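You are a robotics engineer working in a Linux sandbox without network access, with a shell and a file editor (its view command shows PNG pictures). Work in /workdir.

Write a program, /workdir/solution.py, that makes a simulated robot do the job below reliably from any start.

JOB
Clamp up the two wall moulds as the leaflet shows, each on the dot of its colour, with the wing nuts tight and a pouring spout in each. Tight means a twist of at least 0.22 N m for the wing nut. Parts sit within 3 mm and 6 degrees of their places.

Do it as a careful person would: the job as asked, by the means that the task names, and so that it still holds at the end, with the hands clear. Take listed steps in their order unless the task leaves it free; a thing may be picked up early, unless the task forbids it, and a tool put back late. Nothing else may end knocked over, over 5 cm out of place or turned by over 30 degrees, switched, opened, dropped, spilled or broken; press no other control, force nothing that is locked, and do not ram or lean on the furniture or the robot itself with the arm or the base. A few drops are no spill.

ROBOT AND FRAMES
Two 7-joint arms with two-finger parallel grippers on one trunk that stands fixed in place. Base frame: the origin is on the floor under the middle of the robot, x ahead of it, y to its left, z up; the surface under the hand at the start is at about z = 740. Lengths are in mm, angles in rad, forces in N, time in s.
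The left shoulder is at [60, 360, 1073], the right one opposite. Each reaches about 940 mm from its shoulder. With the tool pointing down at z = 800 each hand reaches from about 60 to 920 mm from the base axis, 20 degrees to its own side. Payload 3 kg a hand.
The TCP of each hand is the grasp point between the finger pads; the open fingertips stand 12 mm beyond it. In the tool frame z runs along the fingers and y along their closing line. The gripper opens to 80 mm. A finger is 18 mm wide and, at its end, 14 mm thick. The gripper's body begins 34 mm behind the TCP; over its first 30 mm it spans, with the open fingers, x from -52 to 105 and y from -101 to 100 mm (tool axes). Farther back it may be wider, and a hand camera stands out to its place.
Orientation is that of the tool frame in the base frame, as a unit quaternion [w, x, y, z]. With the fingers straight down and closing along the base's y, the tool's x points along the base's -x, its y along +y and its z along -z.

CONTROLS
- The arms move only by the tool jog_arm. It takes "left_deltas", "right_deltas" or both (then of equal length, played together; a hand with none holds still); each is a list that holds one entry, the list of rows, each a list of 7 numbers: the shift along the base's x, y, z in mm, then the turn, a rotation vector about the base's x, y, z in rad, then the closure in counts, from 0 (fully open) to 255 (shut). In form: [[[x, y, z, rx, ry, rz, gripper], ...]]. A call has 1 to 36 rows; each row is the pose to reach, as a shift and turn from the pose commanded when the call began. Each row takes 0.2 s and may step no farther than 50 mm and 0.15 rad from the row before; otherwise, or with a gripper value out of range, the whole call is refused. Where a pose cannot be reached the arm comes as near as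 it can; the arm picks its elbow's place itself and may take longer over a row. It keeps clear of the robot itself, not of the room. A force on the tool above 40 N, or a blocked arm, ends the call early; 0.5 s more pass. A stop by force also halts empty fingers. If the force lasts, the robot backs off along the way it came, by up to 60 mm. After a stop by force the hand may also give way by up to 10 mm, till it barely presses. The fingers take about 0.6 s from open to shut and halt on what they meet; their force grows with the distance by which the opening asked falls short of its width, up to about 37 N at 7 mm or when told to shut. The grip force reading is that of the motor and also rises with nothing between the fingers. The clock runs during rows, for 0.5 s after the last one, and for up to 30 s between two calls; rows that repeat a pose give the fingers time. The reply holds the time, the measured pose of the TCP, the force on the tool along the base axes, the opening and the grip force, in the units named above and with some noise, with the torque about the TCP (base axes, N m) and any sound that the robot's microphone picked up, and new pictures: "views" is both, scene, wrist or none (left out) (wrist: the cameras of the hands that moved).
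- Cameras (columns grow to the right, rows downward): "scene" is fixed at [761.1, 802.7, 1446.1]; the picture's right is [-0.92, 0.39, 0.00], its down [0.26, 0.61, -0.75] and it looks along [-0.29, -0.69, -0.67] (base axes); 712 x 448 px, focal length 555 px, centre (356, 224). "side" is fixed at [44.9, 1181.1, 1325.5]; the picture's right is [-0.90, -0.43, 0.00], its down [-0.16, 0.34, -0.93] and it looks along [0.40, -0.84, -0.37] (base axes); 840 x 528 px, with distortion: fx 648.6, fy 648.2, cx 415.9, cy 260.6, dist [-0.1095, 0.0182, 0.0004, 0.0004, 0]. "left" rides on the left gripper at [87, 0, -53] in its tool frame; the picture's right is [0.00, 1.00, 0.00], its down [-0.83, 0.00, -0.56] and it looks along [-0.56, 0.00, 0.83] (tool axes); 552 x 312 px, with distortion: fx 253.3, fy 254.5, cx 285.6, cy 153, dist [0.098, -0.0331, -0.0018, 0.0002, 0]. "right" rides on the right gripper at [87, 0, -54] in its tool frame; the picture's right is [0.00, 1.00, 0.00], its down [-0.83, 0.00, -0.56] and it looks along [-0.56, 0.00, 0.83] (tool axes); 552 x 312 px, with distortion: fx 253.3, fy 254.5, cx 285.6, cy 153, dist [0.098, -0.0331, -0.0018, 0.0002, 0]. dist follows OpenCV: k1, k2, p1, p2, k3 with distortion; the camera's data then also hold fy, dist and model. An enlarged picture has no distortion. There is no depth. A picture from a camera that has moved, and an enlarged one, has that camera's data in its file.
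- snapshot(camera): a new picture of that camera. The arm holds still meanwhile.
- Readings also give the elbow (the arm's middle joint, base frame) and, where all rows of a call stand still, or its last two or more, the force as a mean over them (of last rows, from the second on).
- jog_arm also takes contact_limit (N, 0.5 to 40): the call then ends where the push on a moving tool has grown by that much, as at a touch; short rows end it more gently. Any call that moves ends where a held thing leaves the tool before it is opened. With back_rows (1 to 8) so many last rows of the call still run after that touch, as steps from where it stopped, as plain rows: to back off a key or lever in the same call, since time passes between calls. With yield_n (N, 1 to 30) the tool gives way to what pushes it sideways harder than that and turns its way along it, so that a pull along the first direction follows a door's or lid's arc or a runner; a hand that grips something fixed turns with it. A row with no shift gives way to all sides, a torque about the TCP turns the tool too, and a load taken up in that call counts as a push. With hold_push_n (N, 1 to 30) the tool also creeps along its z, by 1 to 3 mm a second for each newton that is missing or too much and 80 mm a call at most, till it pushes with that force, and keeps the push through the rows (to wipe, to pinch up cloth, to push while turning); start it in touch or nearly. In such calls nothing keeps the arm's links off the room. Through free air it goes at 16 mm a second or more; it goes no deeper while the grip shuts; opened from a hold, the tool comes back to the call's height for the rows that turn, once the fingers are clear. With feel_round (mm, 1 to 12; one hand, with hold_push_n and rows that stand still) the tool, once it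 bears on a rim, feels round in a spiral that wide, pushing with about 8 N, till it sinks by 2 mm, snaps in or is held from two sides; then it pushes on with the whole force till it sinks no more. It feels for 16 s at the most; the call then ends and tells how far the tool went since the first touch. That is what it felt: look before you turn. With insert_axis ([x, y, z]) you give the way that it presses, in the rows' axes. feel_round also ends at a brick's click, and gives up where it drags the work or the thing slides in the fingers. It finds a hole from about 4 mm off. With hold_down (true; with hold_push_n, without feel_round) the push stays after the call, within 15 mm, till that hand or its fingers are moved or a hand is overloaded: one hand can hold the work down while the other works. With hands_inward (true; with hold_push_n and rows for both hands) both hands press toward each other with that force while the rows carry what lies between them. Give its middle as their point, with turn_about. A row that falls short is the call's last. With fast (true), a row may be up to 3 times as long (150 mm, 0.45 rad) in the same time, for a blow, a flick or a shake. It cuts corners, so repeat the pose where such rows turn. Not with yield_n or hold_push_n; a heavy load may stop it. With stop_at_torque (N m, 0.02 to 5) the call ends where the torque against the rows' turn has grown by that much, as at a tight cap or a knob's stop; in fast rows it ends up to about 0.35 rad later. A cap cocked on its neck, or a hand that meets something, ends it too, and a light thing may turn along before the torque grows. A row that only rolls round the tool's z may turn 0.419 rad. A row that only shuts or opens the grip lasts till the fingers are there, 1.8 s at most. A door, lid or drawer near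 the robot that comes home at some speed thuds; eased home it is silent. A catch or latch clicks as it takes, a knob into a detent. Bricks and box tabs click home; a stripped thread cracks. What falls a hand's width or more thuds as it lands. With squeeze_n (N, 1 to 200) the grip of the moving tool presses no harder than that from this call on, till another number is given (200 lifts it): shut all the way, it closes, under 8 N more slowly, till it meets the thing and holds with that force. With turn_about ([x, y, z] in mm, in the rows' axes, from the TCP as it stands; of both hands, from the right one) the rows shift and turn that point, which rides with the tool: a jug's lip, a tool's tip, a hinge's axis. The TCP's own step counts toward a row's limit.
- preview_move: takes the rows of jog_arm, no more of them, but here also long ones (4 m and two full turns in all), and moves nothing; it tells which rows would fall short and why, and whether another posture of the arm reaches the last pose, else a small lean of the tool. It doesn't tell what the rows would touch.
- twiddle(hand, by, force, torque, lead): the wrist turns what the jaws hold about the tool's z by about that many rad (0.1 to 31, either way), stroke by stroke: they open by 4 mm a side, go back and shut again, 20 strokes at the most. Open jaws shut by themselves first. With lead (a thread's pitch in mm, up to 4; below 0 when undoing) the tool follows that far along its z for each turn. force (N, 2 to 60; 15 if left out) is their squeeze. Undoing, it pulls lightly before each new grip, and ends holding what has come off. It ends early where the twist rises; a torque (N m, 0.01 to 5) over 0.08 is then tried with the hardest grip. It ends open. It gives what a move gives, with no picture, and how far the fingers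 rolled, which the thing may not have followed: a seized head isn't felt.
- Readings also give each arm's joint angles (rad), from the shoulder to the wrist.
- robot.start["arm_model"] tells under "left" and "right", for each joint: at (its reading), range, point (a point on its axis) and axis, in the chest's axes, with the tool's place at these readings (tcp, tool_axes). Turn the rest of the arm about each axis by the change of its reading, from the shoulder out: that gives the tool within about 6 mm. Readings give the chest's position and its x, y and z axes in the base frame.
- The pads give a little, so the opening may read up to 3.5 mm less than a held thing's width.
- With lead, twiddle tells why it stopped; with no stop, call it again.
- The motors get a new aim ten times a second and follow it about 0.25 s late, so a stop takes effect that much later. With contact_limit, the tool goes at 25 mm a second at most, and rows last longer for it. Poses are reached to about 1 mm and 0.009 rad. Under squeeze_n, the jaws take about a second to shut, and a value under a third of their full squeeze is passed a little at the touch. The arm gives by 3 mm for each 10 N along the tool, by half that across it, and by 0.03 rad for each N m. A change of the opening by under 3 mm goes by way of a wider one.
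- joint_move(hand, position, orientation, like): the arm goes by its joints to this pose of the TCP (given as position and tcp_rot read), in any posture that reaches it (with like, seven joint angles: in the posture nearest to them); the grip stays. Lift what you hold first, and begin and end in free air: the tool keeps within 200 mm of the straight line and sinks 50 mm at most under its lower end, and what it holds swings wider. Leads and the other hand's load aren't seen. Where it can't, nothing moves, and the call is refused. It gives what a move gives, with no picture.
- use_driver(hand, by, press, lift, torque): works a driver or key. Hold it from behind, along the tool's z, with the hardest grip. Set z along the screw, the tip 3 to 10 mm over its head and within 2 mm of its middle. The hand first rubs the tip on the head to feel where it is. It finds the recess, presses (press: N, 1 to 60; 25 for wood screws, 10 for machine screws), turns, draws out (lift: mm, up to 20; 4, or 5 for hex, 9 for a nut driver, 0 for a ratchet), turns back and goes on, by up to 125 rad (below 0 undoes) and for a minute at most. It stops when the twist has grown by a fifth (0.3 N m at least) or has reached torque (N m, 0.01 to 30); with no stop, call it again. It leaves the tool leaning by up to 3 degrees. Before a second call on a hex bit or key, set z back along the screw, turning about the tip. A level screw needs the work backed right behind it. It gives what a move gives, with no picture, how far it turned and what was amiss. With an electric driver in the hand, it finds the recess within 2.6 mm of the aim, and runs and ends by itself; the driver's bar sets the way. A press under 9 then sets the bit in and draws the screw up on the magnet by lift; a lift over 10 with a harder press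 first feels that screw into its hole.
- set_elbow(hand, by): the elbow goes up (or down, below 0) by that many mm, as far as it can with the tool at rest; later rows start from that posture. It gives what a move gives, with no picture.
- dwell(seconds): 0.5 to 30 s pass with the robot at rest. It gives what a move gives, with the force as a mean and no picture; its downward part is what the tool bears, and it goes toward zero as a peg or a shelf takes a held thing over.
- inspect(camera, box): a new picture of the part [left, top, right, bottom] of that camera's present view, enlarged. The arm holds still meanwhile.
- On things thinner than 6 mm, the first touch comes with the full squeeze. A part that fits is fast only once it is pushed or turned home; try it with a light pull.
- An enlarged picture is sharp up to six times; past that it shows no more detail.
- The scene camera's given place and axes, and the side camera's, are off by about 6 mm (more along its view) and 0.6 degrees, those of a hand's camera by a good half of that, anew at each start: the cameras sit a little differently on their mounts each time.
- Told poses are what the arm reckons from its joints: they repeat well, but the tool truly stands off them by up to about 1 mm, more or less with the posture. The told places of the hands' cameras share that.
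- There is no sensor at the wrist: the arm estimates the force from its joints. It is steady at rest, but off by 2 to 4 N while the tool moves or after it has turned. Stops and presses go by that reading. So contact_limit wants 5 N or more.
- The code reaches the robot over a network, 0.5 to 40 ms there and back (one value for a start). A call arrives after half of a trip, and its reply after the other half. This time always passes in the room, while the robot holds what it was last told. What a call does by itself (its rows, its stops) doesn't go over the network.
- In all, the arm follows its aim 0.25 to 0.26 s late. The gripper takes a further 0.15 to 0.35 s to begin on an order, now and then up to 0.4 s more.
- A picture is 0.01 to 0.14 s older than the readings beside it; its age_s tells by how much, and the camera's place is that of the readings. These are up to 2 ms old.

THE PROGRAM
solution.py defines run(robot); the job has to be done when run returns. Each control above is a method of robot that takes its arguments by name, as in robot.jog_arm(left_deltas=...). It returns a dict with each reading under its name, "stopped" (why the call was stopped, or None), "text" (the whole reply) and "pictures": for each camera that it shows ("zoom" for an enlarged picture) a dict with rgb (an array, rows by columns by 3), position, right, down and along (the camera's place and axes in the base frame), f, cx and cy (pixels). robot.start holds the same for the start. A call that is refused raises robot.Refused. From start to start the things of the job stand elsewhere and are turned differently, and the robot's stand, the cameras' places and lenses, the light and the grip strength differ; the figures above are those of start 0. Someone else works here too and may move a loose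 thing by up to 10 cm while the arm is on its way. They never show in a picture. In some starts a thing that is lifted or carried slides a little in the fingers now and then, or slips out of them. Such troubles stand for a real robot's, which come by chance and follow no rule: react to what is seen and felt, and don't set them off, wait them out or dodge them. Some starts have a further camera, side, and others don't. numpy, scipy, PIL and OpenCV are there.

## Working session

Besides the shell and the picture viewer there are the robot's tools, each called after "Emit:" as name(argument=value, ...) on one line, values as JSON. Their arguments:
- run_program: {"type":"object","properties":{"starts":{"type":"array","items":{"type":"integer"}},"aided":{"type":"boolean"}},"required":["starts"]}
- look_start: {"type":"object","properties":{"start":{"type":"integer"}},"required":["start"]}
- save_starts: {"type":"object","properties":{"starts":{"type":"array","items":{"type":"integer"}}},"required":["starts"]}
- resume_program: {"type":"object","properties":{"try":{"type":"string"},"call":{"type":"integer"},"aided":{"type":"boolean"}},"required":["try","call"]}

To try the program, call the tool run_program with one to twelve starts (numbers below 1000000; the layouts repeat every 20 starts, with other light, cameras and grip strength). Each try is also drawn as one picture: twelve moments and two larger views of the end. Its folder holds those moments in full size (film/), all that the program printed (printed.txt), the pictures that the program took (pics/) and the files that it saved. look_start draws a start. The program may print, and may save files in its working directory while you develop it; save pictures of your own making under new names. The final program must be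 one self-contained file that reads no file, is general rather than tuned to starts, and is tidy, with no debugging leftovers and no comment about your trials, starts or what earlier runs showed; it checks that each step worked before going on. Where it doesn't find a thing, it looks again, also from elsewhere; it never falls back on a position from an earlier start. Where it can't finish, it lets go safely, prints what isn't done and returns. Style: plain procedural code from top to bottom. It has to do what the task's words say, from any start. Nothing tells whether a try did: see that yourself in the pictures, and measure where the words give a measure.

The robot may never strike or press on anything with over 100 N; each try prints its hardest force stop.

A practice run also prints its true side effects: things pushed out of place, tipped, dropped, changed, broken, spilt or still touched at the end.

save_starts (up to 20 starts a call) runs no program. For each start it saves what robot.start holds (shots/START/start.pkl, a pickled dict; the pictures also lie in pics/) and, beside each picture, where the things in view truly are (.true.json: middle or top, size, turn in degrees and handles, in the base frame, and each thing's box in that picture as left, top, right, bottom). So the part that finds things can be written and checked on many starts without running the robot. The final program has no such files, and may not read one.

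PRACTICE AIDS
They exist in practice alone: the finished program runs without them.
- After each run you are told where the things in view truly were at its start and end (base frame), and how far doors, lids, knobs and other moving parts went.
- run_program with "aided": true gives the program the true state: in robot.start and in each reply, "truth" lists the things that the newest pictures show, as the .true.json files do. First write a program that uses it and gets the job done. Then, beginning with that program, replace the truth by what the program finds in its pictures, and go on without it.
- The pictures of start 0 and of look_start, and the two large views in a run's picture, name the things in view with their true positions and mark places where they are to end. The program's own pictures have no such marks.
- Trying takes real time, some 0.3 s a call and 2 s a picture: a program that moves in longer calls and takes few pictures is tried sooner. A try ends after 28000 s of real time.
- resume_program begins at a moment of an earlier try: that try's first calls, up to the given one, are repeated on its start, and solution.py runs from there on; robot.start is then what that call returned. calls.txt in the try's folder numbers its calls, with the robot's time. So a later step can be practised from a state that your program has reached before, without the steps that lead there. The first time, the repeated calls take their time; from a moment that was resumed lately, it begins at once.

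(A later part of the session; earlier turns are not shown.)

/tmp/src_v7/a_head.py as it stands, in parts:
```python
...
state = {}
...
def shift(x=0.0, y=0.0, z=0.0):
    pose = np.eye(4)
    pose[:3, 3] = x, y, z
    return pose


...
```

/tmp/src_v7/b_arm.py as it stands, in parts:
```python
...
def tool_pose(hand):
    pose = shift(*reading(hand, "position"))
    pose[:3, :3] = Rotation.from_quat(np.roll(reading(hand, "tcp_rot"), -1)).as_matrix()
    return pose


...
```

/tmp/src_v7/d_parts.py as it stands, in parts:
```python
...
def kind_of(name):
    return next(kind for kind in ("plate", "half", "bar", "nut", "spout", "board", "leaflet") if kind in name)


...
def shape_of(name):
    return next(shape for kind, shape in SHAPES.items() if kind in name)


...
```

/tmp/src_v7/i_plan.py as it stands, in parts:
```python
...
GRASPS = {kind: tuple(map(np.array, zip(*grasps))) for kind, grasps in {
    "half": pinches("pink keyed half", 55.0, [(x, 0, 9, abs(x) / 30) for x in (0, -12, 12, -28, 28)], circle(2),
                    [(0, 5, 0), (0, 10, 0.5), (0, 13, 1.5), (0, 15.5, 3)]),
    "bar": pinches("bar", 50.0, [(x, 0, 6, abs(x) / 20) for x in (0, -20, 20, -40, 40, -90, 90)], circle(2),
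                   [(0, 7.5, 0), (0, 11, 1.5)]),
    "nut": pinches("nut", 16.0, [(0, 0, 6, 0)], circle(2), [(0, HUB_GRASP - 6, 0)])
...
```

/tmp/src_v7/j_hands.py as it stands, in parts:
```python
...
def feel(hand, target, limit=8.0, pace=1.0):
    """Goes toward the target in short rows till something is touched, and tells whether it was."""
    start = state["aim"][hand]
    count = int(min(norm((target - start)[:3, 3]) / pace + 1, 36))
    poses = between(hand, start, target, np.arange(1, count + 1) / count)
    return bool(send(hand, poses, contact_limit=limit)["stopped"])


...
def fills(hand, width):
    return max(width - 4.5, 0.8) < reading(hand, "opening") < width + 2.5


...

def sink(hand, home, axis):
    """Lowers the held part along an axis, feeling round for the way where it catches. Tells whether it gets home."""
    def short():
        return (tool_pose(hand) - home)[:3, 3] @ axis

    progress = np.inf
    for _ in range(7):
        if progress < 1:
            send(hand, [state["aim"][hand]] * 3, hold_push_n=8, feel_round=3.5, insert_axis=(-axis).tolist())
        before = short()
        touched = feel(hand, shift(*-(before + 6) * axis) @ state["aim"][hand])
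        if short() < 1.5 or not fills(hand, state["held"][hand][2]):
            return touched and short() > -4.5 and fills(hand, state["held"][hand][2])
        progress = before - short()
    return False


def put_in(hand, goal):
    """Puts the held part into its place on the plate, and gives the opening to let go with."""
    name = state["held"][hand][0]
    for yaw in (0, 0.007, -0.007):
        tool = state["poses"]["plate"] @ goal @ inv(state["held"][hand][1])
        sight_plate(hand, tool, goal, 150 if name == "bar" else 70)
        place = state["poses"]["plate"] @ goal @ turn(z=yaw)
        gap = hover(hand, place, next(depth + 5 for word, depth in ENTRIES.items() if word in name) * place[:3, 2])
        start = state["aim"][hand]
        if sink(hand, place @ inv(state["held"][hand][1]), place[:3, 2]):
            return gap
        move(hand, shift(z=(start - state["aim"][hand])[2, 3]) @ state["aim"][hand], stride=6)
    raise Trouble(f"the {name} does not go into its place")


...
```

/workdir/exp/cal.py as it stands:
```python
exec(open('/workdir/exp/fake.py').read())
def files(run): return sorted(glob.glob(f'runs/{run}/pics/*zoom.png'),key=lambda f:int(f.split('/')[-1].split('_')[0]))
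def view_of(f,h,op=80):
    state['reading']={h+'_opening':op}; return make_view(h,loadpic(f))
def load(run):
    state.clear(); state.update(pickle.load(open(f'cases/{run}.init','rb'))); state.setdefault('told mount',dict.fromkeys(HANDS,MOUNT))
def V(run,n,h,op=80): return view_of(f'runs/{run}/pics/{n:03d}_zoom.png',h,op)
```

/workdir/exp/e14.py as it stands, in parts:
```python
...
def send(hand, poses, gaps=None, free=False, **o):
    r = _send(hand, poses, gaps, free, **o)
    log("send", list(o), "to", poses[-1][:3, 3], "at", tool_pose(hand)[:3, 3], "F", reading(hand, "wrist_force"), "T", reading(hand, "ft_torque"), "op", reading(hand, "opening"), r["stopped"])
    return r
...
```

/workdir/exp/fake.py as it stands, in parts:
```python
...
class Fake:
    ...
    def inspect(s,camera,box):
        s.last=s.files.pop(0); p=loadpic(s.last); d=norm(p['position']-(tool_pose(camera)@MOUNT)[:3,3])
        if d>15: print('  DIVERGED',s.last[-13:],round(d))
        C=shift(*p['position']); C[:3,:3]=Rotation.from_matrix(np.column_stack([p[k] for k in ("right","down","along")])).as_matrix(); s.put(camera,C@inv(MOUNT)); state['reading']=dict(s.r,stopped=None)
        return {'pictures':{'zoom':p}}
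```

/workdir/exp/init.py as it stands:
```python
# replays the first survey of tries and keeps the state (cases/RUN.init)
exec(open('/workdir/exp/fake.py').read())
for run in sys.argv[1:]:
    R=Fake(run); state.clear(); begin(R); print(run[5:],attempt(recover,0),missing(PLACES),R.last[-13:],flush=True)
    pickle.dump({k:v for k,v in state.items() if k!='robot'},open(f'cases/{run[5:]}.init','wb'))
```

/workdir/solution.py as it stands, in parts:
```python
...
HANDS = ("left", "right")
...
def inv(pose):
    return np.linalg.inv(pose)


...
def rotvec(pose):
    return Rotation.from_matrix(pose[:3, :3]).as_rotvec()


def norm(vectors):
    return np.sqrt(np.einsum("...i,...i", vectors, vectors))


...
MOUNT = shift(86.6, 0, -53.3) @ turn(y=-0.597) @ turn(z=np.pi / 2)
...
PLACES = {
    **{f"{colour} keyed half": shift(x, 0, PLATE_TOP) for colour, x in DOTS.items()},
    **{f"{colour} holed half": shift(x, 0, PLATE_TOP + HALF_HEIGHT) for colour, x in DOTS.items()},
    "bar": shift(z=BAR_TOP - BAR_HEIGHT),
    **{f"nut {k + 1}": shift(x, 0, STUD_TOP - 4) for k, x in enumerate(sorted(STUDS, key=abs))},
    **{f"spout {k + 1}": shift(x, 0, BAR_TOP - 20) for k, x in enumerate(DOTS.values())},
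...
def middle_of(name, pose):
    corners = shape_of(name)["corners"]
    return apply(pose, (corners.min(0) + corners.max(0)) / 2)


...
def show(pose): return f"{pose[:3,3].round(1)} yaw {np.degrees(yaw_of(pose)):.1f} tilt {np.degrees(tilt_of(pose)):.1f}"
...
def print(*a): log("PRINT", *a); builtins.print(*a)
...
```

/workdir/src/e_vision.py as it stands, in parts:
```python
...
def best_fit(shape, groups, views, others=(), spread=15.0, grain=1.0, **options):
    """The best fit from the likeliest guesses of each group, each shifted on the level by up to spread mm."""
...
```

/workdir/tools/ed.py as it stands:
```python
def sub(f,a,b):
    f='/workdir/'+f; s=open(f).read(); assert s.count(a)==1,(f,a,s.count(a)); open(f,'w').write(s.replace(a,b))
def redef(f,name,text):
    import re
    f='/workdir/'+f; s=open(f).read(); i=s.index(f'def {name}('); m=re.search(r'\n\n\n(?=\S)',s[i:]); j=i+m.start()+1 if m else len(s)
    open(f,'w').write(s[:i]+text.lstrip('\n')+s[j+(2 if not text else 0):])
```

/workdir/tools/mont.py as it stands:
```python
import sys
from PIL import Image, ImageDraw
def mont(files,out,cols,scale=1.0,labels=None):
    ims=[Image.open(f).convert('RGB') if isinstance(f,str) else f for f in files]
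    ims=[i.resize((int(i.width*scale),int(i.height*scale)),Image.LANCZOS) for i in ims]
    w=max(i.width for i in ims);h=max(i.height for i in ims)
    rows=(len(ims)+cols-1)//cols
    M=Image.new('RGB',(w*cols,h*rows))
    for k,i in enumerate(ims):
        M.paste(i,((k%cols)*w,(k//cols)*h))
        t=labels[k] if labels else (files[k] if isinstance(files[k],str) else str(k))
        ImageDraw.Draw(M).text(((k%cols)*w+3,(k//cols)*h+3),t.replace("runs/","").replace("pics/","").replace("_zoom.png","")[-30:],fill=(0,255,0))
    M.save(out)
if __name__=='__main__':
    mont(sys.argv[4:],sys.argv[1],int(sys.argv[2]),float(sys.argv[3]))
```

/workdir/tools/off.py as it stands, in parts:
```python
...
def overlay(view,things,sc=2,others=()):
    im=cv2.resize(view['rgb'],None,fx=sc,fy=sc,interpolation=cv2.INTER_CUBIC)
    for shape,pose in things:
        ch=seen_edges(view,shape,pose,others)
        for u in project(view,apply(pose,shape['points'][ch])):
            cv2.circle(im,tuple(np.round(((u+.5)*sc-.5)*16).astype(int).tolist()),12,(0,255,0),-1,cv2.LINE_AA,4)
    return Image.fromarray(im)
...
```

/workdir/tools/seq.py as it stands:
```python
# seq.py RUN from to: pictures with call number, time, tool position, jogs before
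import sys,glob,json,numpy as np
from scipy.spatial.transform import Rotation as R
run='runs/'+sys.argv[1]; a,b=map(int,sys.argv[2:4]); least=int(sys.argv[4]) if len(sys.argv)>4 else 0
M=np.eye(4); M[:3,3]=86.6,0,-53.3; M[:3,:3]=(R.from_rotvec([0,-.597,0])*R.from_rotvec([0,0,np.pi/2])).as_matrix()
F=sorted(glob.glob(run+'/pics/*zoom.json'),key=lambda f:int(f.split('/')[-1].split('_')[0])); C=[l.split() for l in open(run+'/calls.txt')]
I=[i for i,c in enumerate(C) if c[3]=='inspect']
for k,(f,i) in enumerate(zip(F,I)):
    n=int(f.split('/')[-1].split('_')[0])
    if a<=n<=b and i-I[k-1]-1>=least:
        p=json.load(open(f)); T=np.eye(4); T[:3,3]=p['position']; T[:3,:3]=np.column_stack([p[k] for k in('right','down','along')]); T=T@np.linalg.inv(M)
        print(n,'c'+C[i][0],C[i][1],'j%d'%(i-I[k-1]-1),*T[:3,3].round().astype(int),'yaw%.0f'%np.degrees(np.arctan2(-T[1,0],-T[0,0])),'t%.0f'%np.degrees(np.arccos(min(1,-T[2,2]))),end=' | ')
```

```bash
cd /workdir; cut -c1-330 runs/031_start208/dev.txt
```

```text
[0 685.9 2] left [[ -1.     0.01  -0.02 696.8 ]
 [  0.01   1.    -0.01  -3.6 ]
 [  0.02  -0.01  -1.   840.7 ]
 [  0.     0.     0.     1.  ]]
[1 685.9 3]    reply: taken
[1 685.9 3] start TRUTH clamp plate0 [695.0, -5.0, 787.0] y-90.0 t0 ; wing nut8 [698.0, -4.0, 836.0] y0.0 t1
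[2 688.3 9]    reply: stopped in row 9 (left hand): the force on the tool changed by as much as was asked; the commanded pose now li
[2 688.3 9] send ['contact_limit'] to [696.8  -3.6 825.7] at [697.7  -4.1 837.7] F [-0.6  0.1 -0.6] T [-0.02 -0.11  0.07] op 15.1 stopped in row 9 (left hand): the force on the tool changed by as much as was asked; the commanded pose now lies on the row's line, as far along as the tool got
[3 688.3 10]    reply: taken
[3 688.3 10] touch TRUTH clamp plate0 [695.0, -5.0, 787.0] y-90.0 t0 ; wing nut8 [699.0, -5.0, 833.0] y0.0 t1
[4 689.8 12]    reply: stopped in row 5 (left hand): the force on the tool changed by as much as was asked; the commanded pose now li
[4 689.8 12] send ['contact_limit'] to [697.7  -4.1 828.7] at [697.3  -4.1 837.7] F [-0.3 -0.9  2.1] T [0.06 0.04 0.01] op 15.1 stopped in row 5 (left hand): the force on the tool changed by as much as was asked; the commanded pose now lies on the row's line, as far along as the tool got
[5 689.8 13]    reply: taken
[5 689.8 13] touch TRUTH clamp plate0 [695.0, -5.0, 787.0] y-90.0 t0 ; wing nut8 [698.0, -4.0, 833.0] y0.0 t1
[6 696.2 29]    reply: the left tool went since the first touch: [-3.3, 0.0, -4.1] | stopped in row 3 (left hand): it sank and bears 
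[6 696.2 29] send ['hold_push_n', 'feel_round', 'insert_axis'] to [697.3  -4.1 837.7] at [694.3  -4.3 833.6] F [0.8 0.6 2.5] T [ 0.04 -0.07 -0.2 ] op 15.1 stopped in row 3 (left hand): it sank and bears again, or is held from two sides; the commanded pose is now the measured one
[6 696.2 29] , 0.977, -0.035]
right_elbow: [-50.0, -413.0, 1376.1]
left joints allow a turn about the tool's z of: [4.538, -1.92]
the left tool went since the first touch: [-3.3, 0.0, -4.1]
chest position: [0.2, 0.0, 1073.0]
chest axes: [[1.0, 0.0, 0.0], [0.0, 1.0, 0.0], [0.0, 0.0, 1.0]]
stopped in row 3 (left hand): it sank and bears again, or is held from two sides; the commanded pose is now the measured one
[7 696.2 29]    reply: taken
[7 696.2 29] round TRUTH clamp plate0 [695.0, -5.0, 787.0] y-90.0 t0 ; wing nut8 [695.0, -5.0, 829.0] y0.0 t0
[8 698.0 34]    reply: stopped in row 6 (left hand): the force on the tool changed by as much as was asked; the commanded pose now li
[8 698.0 34] send ['contact_limit'] to [694.3  -4.3 824.6] at [694.3  -4.3 833.6] F [0.5 0.2 0.1] T [-0.05  0.04  0.06] op 15.1 stopped in row 6 (left hand): the force on the tool changed by as much as was asked; the commanded pose now lies on the row's line, as far along as the tool got
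[9 698.0 35]    reply: taken
[9 698.0 35] touch TRUTH clamp plate0 [695.0, -5.0, 787.0] y-90.0 t0 ; wing nut8 [695.0, -5.0, 829.0] y0.0 t0
[10 701.9 47]    reply: the left tool went since the first touch: [-0.1, 0.0, 0.0] | stopped in row 3 (left hand): it sank and bears a
[10 701.9 47] send ['hold_push_n', 'feel_round', 'insert_axis'] to [694.3  -4.3 833.6] at [694.2  -4.3 833.6] F [ 2.1 -0.3  0.4] T [-0.09  0.08  0.  ] op 15.1 stopped in row 3 (left hand): it sank and bears again, or is held from two sides; the commanded pose is now the measured one
[10 701.9 47] 4, 0.977, -0.035]
right_elbow: [-50.0, -413.0, 1376.1]
left joints allow a turn about the tool's z of: [4.538, -1.92]
the left tool went since the first touch: [-0.1, 0.0, 0.0]
chest position: [0.2, 0.0, 1073.0]
chest axes: [[1.0, 0.0, 0.0], [0.0, 1.0, 0.0], [0.0, 0.0, 1.0]]
stopped in row 3 (left hand): it sank and bears again, or is held from two sides; the commanded pose is now the measured one
[11 701.9 48]    reply: taken
[11 701.9 48] round TRUTH clamp plate0 [695.0, -5.0, 787.0] y-90.0 t0 ; wing nut8 [695.0, -5.0, 829.0] y0.0 t0
[12 703.7 53]    reply: stopped in row 7 (left hand): the force on the tool changed by as much as was asked; the commanded pose now li
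[12 703.7 53] send ['contact_limit'] to [694.2  -4.3 824.6] at [694.2  -4.3 833.6] F [ 1.1  0.2 -0.7] T [-0.07  0.01  0.02] op 15.1 stopped in row 7 (left hand): the force on the tool changed by as much as was asked; the commanded pose now lies on the row's line, as far along as the tool got
[13 703.7 54]    reply: taken
[13 703.7 54] touch TRUTH clamp plate0 [695.0, -5.0, 787.0] y-90.0 t0 ; wing nut8 [695.0, -5.0, 829.0] y0.0 t0
[14 705.0 58]    reply: stopped in row 4 (left hand): the force on the tool changed by as much as was asked; the commanded pose now li
[14 705.0 58] send ['contact_limit'] to [696.8  -3.6 840.7] at [694.6  -4.1 833.9] F [-1.1 -3.  -0.6] T [ 0.26 -0.1  -0.03] op 15.1 stopped in row 4 (left hand): the force on the tool changed by as much as was asked; the commanded pose now lies on the row's line, as far along as the tool got
[15 705.0 59]    reply: taken
[15 705.0 59] up TRUTH clamp plate0 [695.0, -5.0, 787.0] y-90.0 t0 ; wing nut8 [695.0, -4.0, 829.0] y0.0 t0
```

```bash
cd /workdir; export OMP_NUM_THREADS=1; cat > /tmp/ed2.py <<'EOF'
exec(open('tools/ed.py').read())
redef('src/j_hands.py','sink','''def sink(hand, home, axis):
    """Lowers the held part along an axis, feeling round for the way where it catches. Tells whether it gets home.

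    A part that is felt to be held from two sides may end farther from the depth that was reckoned for it."""
    def short():
        return (tool_pose(hand) - home)[:3, 3] @ axis

    progress, felt = np.inf, ""
    for _ in range(7):
        if progress < 1:
            felt = send(hand, [state["aim"][hand]] * 3, hold_push_n=8, feel_round=3.5,
                        insert_axis=(-axis).tolist())["stopped"] or ""
        before = short()
        touched = feel(hand, shift(*-(before + 6) * axis) @ state["aim"][hand])
        if short() < (3.0 if "two sides" in felt else 1.5) or not fills(hand, state["held"][hand][2]):
            return touched and short() > -4.5 and fills(hand, state["held"][hand][2])
        progress = before - short()
    return False


def caught(hand):
    """Pulls lightly at the held part, and tells whether it is so fast that the plate would come up with it."""
    start = state["aim"][hand]
    return feel(hand, shift(z=8) @ start) and (tool_pose(hand) - start)[2, 3] < 3
''')
sub('src/j_hands.py','''place[:3, 2]):
            return gap''','''place[:3, 2]) or caught(hand):
            return gap''')
EOF
python3 /tmp/ed2.py; sed -i "s/(tool_pose(camera)@MOUNT)/(tool_pose(camera)@state['told mount'][camera])/; s/C@inv(MOUNT)/C@inv(state['told mount'][camera])/" exp/fake.py; sed -i "s/f'shots\/{int(run.split(\"start\")\[1\])%20}\/start.pkl'/next(f for n in [int(run.split(\"start\")[1])] for f in (f'shots\/{n}\/start.pkl',f'shots\/{n%20}\/start.pkl') if glob.glob(f))/" exp/fake.py; grep -n "shots" exp/fake.py | cut -c1-200; sh tools/final.sh; grep -h "stopped in row\|feel" runs/*/dev.txt | sed 's/.*reply: //' | sed 's/[0-9.-]\+/N/g' | sort | uniq -c | sort -rn | head -12; (time python3 exp/init.py runs/028_start205) 2>&1 | tail -8
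```

```text
8:        s.start=pickle.load(open(next(f for n in [int(run.split("start")[1])] for f in (f'shots/{n}/start.pkl',f'shots/{n%20}/start.pkl') if glob.glob(f)),'rb')); s.r=dict(s.start); s.files=sorted(g
unused ['score']
undefined ['np', 'ConvexHull', 'itertools', 'cv2', 'Rotation', 'trouble']
local unused patches {'score'}
local unused goal_costs {'cost'}
long []
gaps [] 1960 lines
    203 stopped in row N (left hand): the force on the tool changed by as much as was asked; the commanded pose now l
    184 stopped in row N (left hand): the torque grew by the amount asked; the commanded pose is now the measured one
    159 stopped in row N (right hand): the force on the tool changed by as much as was asked; the commanded pose now 
    152 stopped in row N (right hand): the torque grew by the amount asked; the commanded pose is now the measured one
     88 stopped in row N (right hand): the force on the tool changed by as much as was asked; the commanded pose now l
     86 stopped in row N (left hand): the force on the tool changed by as much as was asked; the commanded pose now li
     15 the right tool went since the first touch: [N, N, N] | stopped in row N (right hand): it sank and bea
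     14 the left tool went since the first touch: [N, N, N] | stopped in row N (left hand): it sank and bears 
     13 [N N N] feel True left [N N N] F [N  N  N]
     12 the right tool went since the first touch: [N, N, N] | stopped in row N (right hand): it sank and bear
     12 [N N N] feel True left [ N N  N] F [N N  N]
     11 [N N N] feel True left [N N N] F [N N N]
028_start205 True [] /133_zoom.png

real	0m49.792s
user	0m47.946s
sys	0m0.377s
```

```bash
cd /workdir; export OMP_NUM_THREADS=1; cat > /tmp/a.py <<'EOF'
exec(open('/workdir/exp/cal.py').read())
run='028_start205'; load(run)
for h in HANDS:
    E=inv(MOUNT)@state['told mount'][h]; F=inv(state['told mount'][h])@state['mount'][h]; print(h,'told',E[:3,3],np.degrees(rotvec(E)),'cal',F[:3,3],np.degrees(rotvec(F)))
print(show(state['poses']['plate']))
T=json.load(open('shots/205/pics/000_scene.true.json')); T=T if isinstance(T,list) else T['things']
for t in T:
    if 'board' in t['name'] or 'leaf' in t['name']: continue
    n=min([n for n in state['poses'] if n in PLACES or n=='plate'],key=lambda n:norm(middle_of(n,state['poses'][n])-t['centre'])); print(n,(middle_of(n,state['poses'][n])-t['centre']).round(1))
EOF
python3 /tmp/a.py; diff <(cat src/*.py) solution.py && echo same; rm -rf /tmp/src_v8; cp -r src /tmp/src_v8
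```

```text
left told [ 0.2   -0.384 -0.503] [0.053 0.058 0.027] cal [ 3.7   -0.312 -2.172] [-0.086 -0.28   0.186]
right told [ 0.268 -0.267  5.018] [0.109 0.018 0.083] cal [  1.119   0.156 -14.185] [ 0.005 -0.377  0.01 ]
[694.09  46.   750.52] yaw -89.93 tilt 0.23
plate [-0.8  0.9 -0.5]
pink keyed half [-0.6  0.3  0.5]
pink holed half [-0.6  0.3 -0.2]
spout 2 [-0.6  0.3  0. ]
blue keyed half [-1.   0.5 -0.3]
blue holed half [-0.5  0.9  0. ]
spout 1 [-0.9  0.1  0. ]
bar [-0.9  0.4  0. ]
nut 2 [-0.9  0.1  0. ]
nut 3 [-0.6  0.2  0. ]
nut 1 [-0.6  1.   0. ]
same
```

```bash
cd /workdir; export OMP_NUM_THREADS=1; python3 tools/seq.py 028_start205 134 260 | tr '|' '\n' | awk '{print}' | head -60 | tr '\n' '|'
```

```text
138 c112 206.8 j3 785 351 850 yaw-37 t0 | 140 c114 208.9 j1 785 350 796 yaw-37 t0 | 146 c119 216.5 j4 785 350 854 yaw-37 t0 | 148 c121 222.0 j1 399 -39 855 yaw-45 t0 | 150 c123 225.3 j1 399 -39 775 yaw-45 t1 | 158 c130 238.6 j6 393 -89 903 yaw2 t19 | 160 c132 240.9 j1 394 7 903 yaw-2 t19 | 166 c137 255.2 j4 398 -39 847 yaw135 t0 | 168 c139 257.5 j1 398 -38 779 yaw135 t0 | 174 c144 265.1 j4 398 -38 850 yaw135 t0 | 178 c147 272.5 j2 604 103 849 yaw-90 t1 | 180 c149 274.3 j1 693 14 850 yaw-90 t0 | 182 c151 276.6 j1 694 103 850 yaw-90 t1 | 184 c153 279.7 j1 694 103 792 yaw-90 t1 | 191 c159 294.0 j5 688 55 928 yaw3 t19 | 193 c161 296.3 j1 689 151 928 yaw-3 t19 | 198 c165 310.3 j3 628 -323 843 yaw-102 t7 | 200 c167 312.4 j1 628 -324 781 yaw-102 t8 | 206 c172 320.6 j4 628 -324 850 yaw-102 t8 | 209 c175 330.2 j2 604 -8 844 yaw89 t0 | 212 c178 333.5 j2 694 81 843 yaw89 t0 | 214 c180 335.6 j1 695 -8 844 yaw90 t0 | 217 c182 338.2 j1 694 -7 784 yaw90 t1 | 232 c195 388.5 j12 674 19 927 yaw-3 t16 | 234 c197 390.6 j1 685 -68 925 yaw3 t19 | 240 c202 404.9 j4 643 390 856 yaw-38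 t11 | 242 c204 407.3 j1 643 391 788 yaw-37 t11 | 246 c208 414.6 j3 521 -289 1066 yaw0 t29 | 248 c210 416.7 j1 701 -290 1067 yaw-0 t29 | 250 c212 418.5 j1 754 -302 1062 yaw1 t6 | 252 c214 421.2 j1 745 -51 1051 yaw3 t12 | 255 c216 422.9 j1 658 -12 1070 yaw2 t21 | 257 c218 424.8 j1 521 15 1066 yaw0 t29 | 260 c221 431.0 j2 520 320 1071 yaw0 t29 | |
```

```bash
cd /workdir; export OMP_NUM_THREADS=1; cat > /tmp/a.py <<'EOF'
exec(open('/workdir/exp/cal.py').read())
run='028_start205'; load(run)
fs=[]
for n,h,name in ((184,'left','pink keyed half'),(206,'right','blue keyed half'),(217,'right','blue keyed half')):
    v=V(run,n,h,54.5); shape=shape_of(name); tool=v['tool']
    G=GRASPS[kind_of(name)][0]
    seats=[inv(g) for g in G if norm(g[:2,3])<1 and g[2,2]<-0.98]
    p,hits=best_fit(shape,[[tool@s] for s in seats],[v],spread=4.5)
    print(n,h,(inv(p)@tool)[:3,3],hits.mean(),[inv(s)[:3,3] for s in seats][:3], 'part z',p[2,3])
    v2={**v,'near':[]}
    overlay(v2,[(shape,p)]+v['near'],1.5).save(f'/tmp/o{n}.png'); fs.append(f'/tmp/o{n}.png')
EOF
python3 /tmp/a.py;  python3 tools/mont.py /tmp/m.png 2 1 /tmp/o184.png /tmp/o217.png
```

```text
184 left [ 1.032 -0.096 14.89 ] 0.7399103139013453 [array([-0.,  0., 14.]), array([-0.,  0., 19.]), array([-0.,  0., 22.])] part z 777.1720689233845
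206 right [ 0.825  0.6   15.019] 0.7704280155642024 [array([-0.,  0., 14.]), array([-0.,  0., 19.]), array([-0.,  0., 22.])] part z 840.0527181587436
217 right [ 0.903  0.602 15.243] 0.7606177606177607 [array([-0.,  0., 14.]), array([-0.,  0., 19.]), array([-0.,  0., 22.])] part z 772.7699063547882
```

View /tmp/m.png

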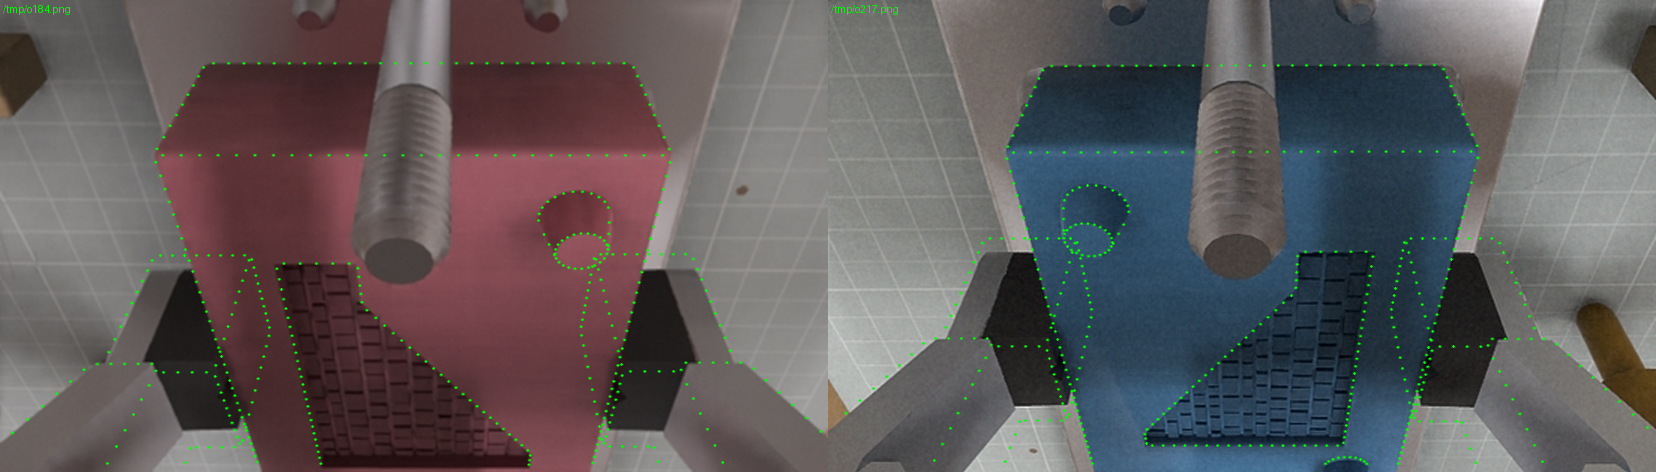

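```bash
cd /workdir; sh tools/final.sh | tail -2
```

```text
long []
gaps [] 1960 lines
```

Emit:
run_program(starts=[305,308,316,300,307,313])

```text
start 305: the program ran to its end; ended at 1686 s after 1082 calls; force stops 0; side effects: none; picture: runs/032_start305/film.png
truly, at the start (base frame, mm): clamp plate middle [695.0, 45.0, 787.0], turned -90.0 degrees; keyed mould half middle [786.0, 350.0, 762.0], turned 144.0 degrees; holed mould half middle [642.0, 386.0, 758.0], turned 143.0 degrees; pouring spout middle [713.0, 263.0, 774.0], turned 110.0 degrees; keyed mould half middle [629.0, -322.0, 758.0], turned 78.0 degrees; holed mould half middle [723.0, -208.0, 760.0], turned 143.0 degrees; pouring spout middle [611.0, 35.0, 774.0], turned -27.0 degrees; clamp bar middle [429.0, 174.0, 746.0], turned 91.0 degrees; wing nut middle [543.0, 185.0, 761.0], turned -170.0 degrees; wing nut middle [486.0, -60.0, 750.0], turned 132.0 degrees; wing nut middle [775.0, -72.0, 761.0], turned 61.0 degrees; moulding work board middle [655.0, 45.0, 758.0], turned -90.0 degrees; moulding leaflet middle [924.0, 58.0, 873.0], turned -88.0 degrees
truly, at the end (base frame, mm): clamp plate middle [689.0, 47.0, 787.0], turned -91.0 degrees; keyed mould half middle [690.0, 104.0, 776.0], turned -91.0 degrees; holed mould half middle [690.0, 104.0, 792.0], turned 89.0 degrees; pouring spout middle [690.0, 105.0, 816.0], turned 139.0 degrees; keyed mould half middle [688.0, -12.0, 776.0], turned -91.0 degrees; holed mould half middle [688.0, -12.0, 792.0], turned 89.0 degrees; pouring spout middle [688.0, -11.0, 816.0], turned -58.0 degrees; clamp bar middle [688.0, 47.0, 807.0], turned 89.0 degrees; wing nut middle [690.0, 163.0, 822.0], turned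 -95.0 degrees; wing nut middle [687.0, -69.0, 823.0], turned 65.0 degrees; wing nut middle [689.0, 47.0, 823.0], turned -91.0 degrees; red lead middle [621.0, 674.0, 742.0]; yellow lead middle [669.0, 657.0, 742.0]; white lead middle [621.0, 708.0, 742.0]
Setback: the right hand did not get where it was sent (stopped in row 9 (right hand): the held thing left the tool; the commanded pose is now the measured one)
Both moulds are clamped up.

start 308: the program ran to its end; ended at 1763 s after 1072 calls; force stops 0; side effects: none; picture: runs/032_start308/film.png
truly, at the start (base frame, mm): clamp plate middle [695.0, -5.0, 787.0], turned -90.0 degrees; keyed mould half middle [700.0, 334.0, 760.0], turned -6.0 degrees; holed mould half middle [478.0, 213.0, 755.0], turned 90.0 degrees; pouring spout middle [786.0, 140.0, 774.0], turned 144.0 degrees; keyed mould half middle [652.0, -276.0, 762.0], turned -169.0 degrees; holed mould half middle [520.0, -389.0, 749.0], turned -121.0 degrees; pouring spout middle [653.0, 251.0, 774.0], turned -1.0 degrees; clamp bar middle [590.0, -5.0, 769.0], turned -90.0 degrees; wing nut middle [773.0, -64.0, 761.0], turned -127.0 degrees; wing nut middle [478.0, 7.0, 747.0], turned 91.0 degrees; wing nut middle [747.0, -349.0, 750.0], turned -48.0 degrees; moulding work board middle [655.0, -5.0, 758.0], turned -90.0 degrees; moulding leaflet middle [926.0, 12.0, 873.0], turned -90.0 degrees
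truly, at the end (base frame, mm): clamp plate middle [697.0, -3.0, 787.0], turned -91.0 degrees; keyed mould half middle [698.0, 55.0, 776.0], turned -92.0 degrees; holed mould half middle [698.0, 55.0, 792.0], turned 89.0 degrees; pouring spout middle [696.0, -60.0, 816.0], turned -157.0 degrees; keyed mould half middle [696.0, -61.0, 776.0], turned -91.0 degrees; holed mould half middle [696.0, -61.0, 792.0], turned -91.0 degrees; pouring spout middle [698.0, 56.0, 816.0], turned -3.0 degrees; clamp bar middle [696.0, -2.0, 807.0], turned -91.0 degrees; wing nut middle [697.0, -3.0, 823.0], turned -88.0 degrees; wing nut middle [699.0, 113.0, 823.0], turned 94.0 degrees; wing nut middle [695.0, -119.0, 823.0], turned -90.0 degrees; yellow plug middle [390.0, 608.0, 746.0], turned -91.0 degrees; red plug middle [342.0, 625.0, 746.0], turned -91.0 degrees; blue plug middle [390.0, 642.0, 746.0], turned -91.0 degrees; white plug middle [342.0, 659.0, 746.0], turned -91.0 degrees; black plug middle [390.0, 676.0, 746.0], turned -91.0 degrees
Setback: the fingers did not get hold of the nut 1
Both moulds are clamped up.

start 316: the program ran to its end; ended at 1722 s after 1116 calls; force stops 0; side effects: none; picture: runs/032_start316/film.png
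truly, at the start (base frame, mm): clamp plate middle [730.0, 23.0, 787.0], turned 77.0 degrees; keyed mould half middle [786.0, 325.0, 762.0], turned -120.0 degrees; holed mould half middle [641.0, 324.0, 760.0], turned 40.0 degrees; pouring spout middle [476.0, 115.0, 763.0], turned 96.0 degrees; keyed mould half middle [660.0, -307.0, 759.0], turned -112.0 degrees; holed mould half middle [464.0, -202.0, 755.0], turned -144.0 degrees; pouring spout middle [461.0, 226.0, 763.0], turned 12.0 degrees; clamp bar middle [590.0, 45.0, 769.0], turned -90.0 degrees; wing nut middle [518.0, -104.0, 761.0], turned 0.0 degrees; wing nut middle [480.0, -44.0, 750.0], turned 35.0 degrees; wing nut middle [792.0, -228.0, 761.0], turned 27.0 degrees; moulding work board middle [655.0, 45.0, 758.0], turned -90.0 degrees; moulding leaflet middle [935.0, 27.0, 873.0], turned -88.0 degrees
truly, at the end (base frame, mm): clamp plate middle [731.0, 27.0, 787.0], turned 78.0 degrees; keyed mould half middle [720.0, -29.0, 776.0], turned 78.0 degrees; holed mould half middle [720.0, -29.0, 792.0], turned -102.0 degrees; pouring spout middle [721.0, -28.0, 816.0], turned -66.0 degrees; keyed mould half middle [743.0, 84.0, 776.0], turned 78.0 degrees; holed mould half middle [743.0, 84.0, 792.0], turned 78.0 degrees; pouring spout middle [744.0, 85.0, 816.0], turned 30.0 degrees; clamp bar middle [732.0, 28.0, 807.0], turned -102.0 degrees; wing nut middle [754.0, 141.0, 823.0], turned 77.0 degrees; wing nut middle [731.0, 27.0, 823.0], turned -88.0 degrees; wing nut middle [707.0, -86.0, 822.0], turned -74.0 degrees; yellow plug middle [390.0, 658.0, 746.0], turned -91.0 degrees; red plug middle [342.0, 675.0, 746.0], turned -91.0 degrees; blue plug middle [390.0, 692.0, 746.0], turned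 -91.0 degrees; red lead middle [621.0, 674.0, 742.0]; yellow lead middle [669.0, 657.0, 742.0]
Setback: the blue keyed half does not sit in its place
Setback: the nut 1 is no longer where it was
Setback: the nut 1 is not where it was left
Both moulds are clamped up.

start 300: the program ran to its end; ended at 1733 s after 1122 calls; force stops 0; side effects: none; picture: runs/032_start300/film.png
truly, at the start (base frame, mm): clamp plate middle [695.0, 45.0, 787.0], turned -90.0 degrees; keyed mould half middle [632.0, 401.0, 758.0], turned -84.0 degrees; holed mould half middle [686.0, 282.0, 760.0], turned -111.0 degrees; pouring spout middle [455.0, 90.0, 763.0], turned -10.0 degrees; keyed mould half middle [770.0, -271.0, 762.0], turned -60.0 degrees; holed mould half middle [644.0, -303.0, 757.0], turned 95.0 degrees; pouring spout middle [468.0, 389.0, 763.0], turned -84.0 degrees; clamp bar middle [494.0, -89.0, 756.0], turned -4.0 degrees; wing nut middle [705.0, -167.0, 761.0], turned 145.0 degrees; wing nut middle [791.0, -112.0, 761.0], turned 125.0 degrees; wing nut middle [619.0, -191.0, 761.0], turned 82.0 degrees; moulding work board middle [655.0, 45.0, 758.0], turned -90.0 degrees
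truly, at the end (base frame, mm): clamp plate middle [703.0, 45.0, 787.0], turned -89.0 degrees; keyed mould half middle [702.0, 104.0, 776.0], turned -89.0 degrees; holed mould half middle [703.0, 104.0, 792.0], turned -89.0 degrees; pouring spout middle [706.0, -13.0, 816.0], turned 5.0 degrees; keyed mould half middle [705.0, -12.0, 776.0], turned -89.0 degrees; holed mould half middle [705.0, -13.0, 792.0], turned 91.0 degrees; pouring spout middle [703.0, 103.0, 816.0], turned -53.0 degrees; clamp bar middle [704.0, 45.0, 807.0], turned -89.0 degrees; wing nut middle [701.0, 161.0, 823.0], turned 100.0 degrees; wing nut middle [703.0, 45.0, 823.0], turned -77.0 degrees; wing nut middle [706.0, -71.0, 823.0], turned 97.0 degrees; yellow plug middle [390.0, 658.0, 746.0], turned -91.0 degrees; red plug middle [342.0, 675.0, 746.0], turned -91.0 degrees; red lead middle [621.0, 674.0, 742.0]; yellow lead middle [669.0, 657.0, 742.0]; white lead middle [621.0, 708.0, 742.0]
Setback: the fingers did not get hold of the bar
Setback: the right hand was stopped (stopped in row 2 (right hand): the held thing left the tool; the commanded pose is now the measured one)
Setback: the left hand did not get where it was sent (stopped in row 9 (left hand): the held thing left the tool; the commanded pose is now the measured one)
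Both moulds are clamped up.

start 307: the program ran to its end; ended at 1893 s after 1162 calls; force stops 0; side effects: none; picture: runs/032_start307/film.png
truly, at the start (base frame, mm): clamp plate middle [803.0, 57.0, 787.0], turned 94.0 degrees; keyed mould half middle [880.0, 303.0, 762.0], turned -81.0 degrees; holed mould half middle [734.0, 324.0, 760.0], turned -119.0 degrees; pouring spout middle [654.0, 398.0, 752.0], turned 48.0 degrees; keyed mould half middle [623.0, -35.0, 762.0], turned 79.0 degrees; holed mould half middle [740.0, -195.0, 760.0], turned -90.0 degrees; pouring spout middle [565.0, 98.0, 763.0], turned 129.0 degrees; clamp bar middle [596.0, 187.0, 756.0], turned -171.0 degrees; wing nut middle [703.0, -26.0, 761.0], turned 154.0 degrees; wing nut middle [608.0, -199.0, 761.0], turned 110.0 degrees; wing nut middle [702.0, -335.0, 750.0], turned -51.0 degrees; moulding work board middle [755.0, 45.0, 758.0], turned -90.0 degrees
truly, at the end (base frame, mm): clamp plate middle [783.0, 57.0, 787.0], turned 89.0 degrees; keyed mould half middle [783.0, 0.0, 776.0], turned 90.0 degrees; holed mould half middle [783.0, -1.0, 792.0], turned -91.0 degrees; pouring spout middle [785.0, 115.0, 816.0], turned -109.0 degrees; keyed mould half middle [784.0, 115.0, 776.0], turned 90.0 degrees; holed mould half middle [784.0, 115.0, 792.0], turned 89.0 degrees; pouring spout middle [784.0, -1.0, 816.0], turned 159.0 degrees; clamp bar middle [784.0, 57.0, 807.0], turned 89.0 degrees; wing nut middle [785.0, 173.0, 823.0], turned -90.0 degrees; wing nut middle [783.0, 57.0, 823.0], turned 99.0 degrees; wing nut middle [782.0, -59.0, 823.0], turned -73.0 degrees
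Setback: the pink holed half sits badly in the fingers
Both moulds are clamped up.

start 313: the program ran to its end; ended at 1651 s after 1020 calls; force stops 0; side effects: none; picture: runs/032_start313/film.png
truly, at the start (base frame, mm): clamp plate middle [795.0, 45.0, 787.0], turned -90.0 degrees; keyed mould half middle [762.0, 334.0, 762.0], turned -157.0 degrees; holed mould half middle [555.0, 342.0, 749.0], turned -18.0 degrees; pouring spout middle [598.0, 266.0, 763.0], turned 149.0 degrees; keyed mould half middle [871.0, -230.0, 762.0], turned 96.0 degrees; holed mould half middle [702.0, -307.0, 755.0], turned 1.0 degrees; pouring spout middle [583.0, -68.0, 763.0], turned -45.0 degrees; clamp bar middle [569.0, 120.0, 755.0], turned -24.0 degrees; wing nut middle [677.0, -242.0, 761.0], turned 170.0 degrees; wing nut middle [904.0, -146.0, 761.0], turned 103.0 degrees; wing nut middle [577.0, -291.0, 750.0], turned -144.0 degrees; moulding work board middle [755.0, 45.0, 758.0], turned -90.0 degrees
truly, at the end (base frame, mm): clamp plate middle [786.0, 46.0, 787.0], turned -92.0 degrees; keyed mould half middle [788.0, 103.0, 776.0], turned -92.0 degrees; holed mould half middle [788.0, 103.0, 792.0], turned 88.0 degrees; pouring spout middle [789.0, 103.0, 816.0], turned 116.0 degrees; keyed mould half middle [785.0, -13.0, 776.0], turned -92.0 degrees; holed mould half middle [785.0, -12.0, 792.0], turned -92.0 degrees; pouring spout middle [786.0, -13.0, 816.0], turned -77.0 degrees; clamp bar middle [787.0, 45.0, 807.0], turned -92.0 degrees; wing nut middle [789.0, 162.0, 823.0], turned 91.0 degrees; wing nut middle [786.0, 46.0, 823.0], turned 101.0 degrees; wing nut middle [783.0, -70.0, 823.0], turned -71.0 degrees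; yellow plug middle [490.0, 658.0, 746.0], turned -91.0 degrees; red plug middle [442.0, 675.0, 746.0], turned -91.0 degrees; blue plug middle [490.0, 692.0, 746.0], turned -91.0 degrees; white plug middle [442.0, 709.0, 746.0], turned -91.0 degrees; black plug middle [490.0, 726.0, 746.0], turned -91.0 degrees
Both moulds are clamped up.
```

```bash
cd /workdir; ls runs/032_start305/film | tail -4; python3 - <<'EOF'
from PIL import Image
ims=[Image.open(f'runs/032_start{s}/film.png') for s in (305,308,316,300,307,313)]
print(ims[0].size)
EOF
```

```text
08_943s.png
09_1177s.png
10_1384s.png
11_1686s.png
(1280, 1000)
```

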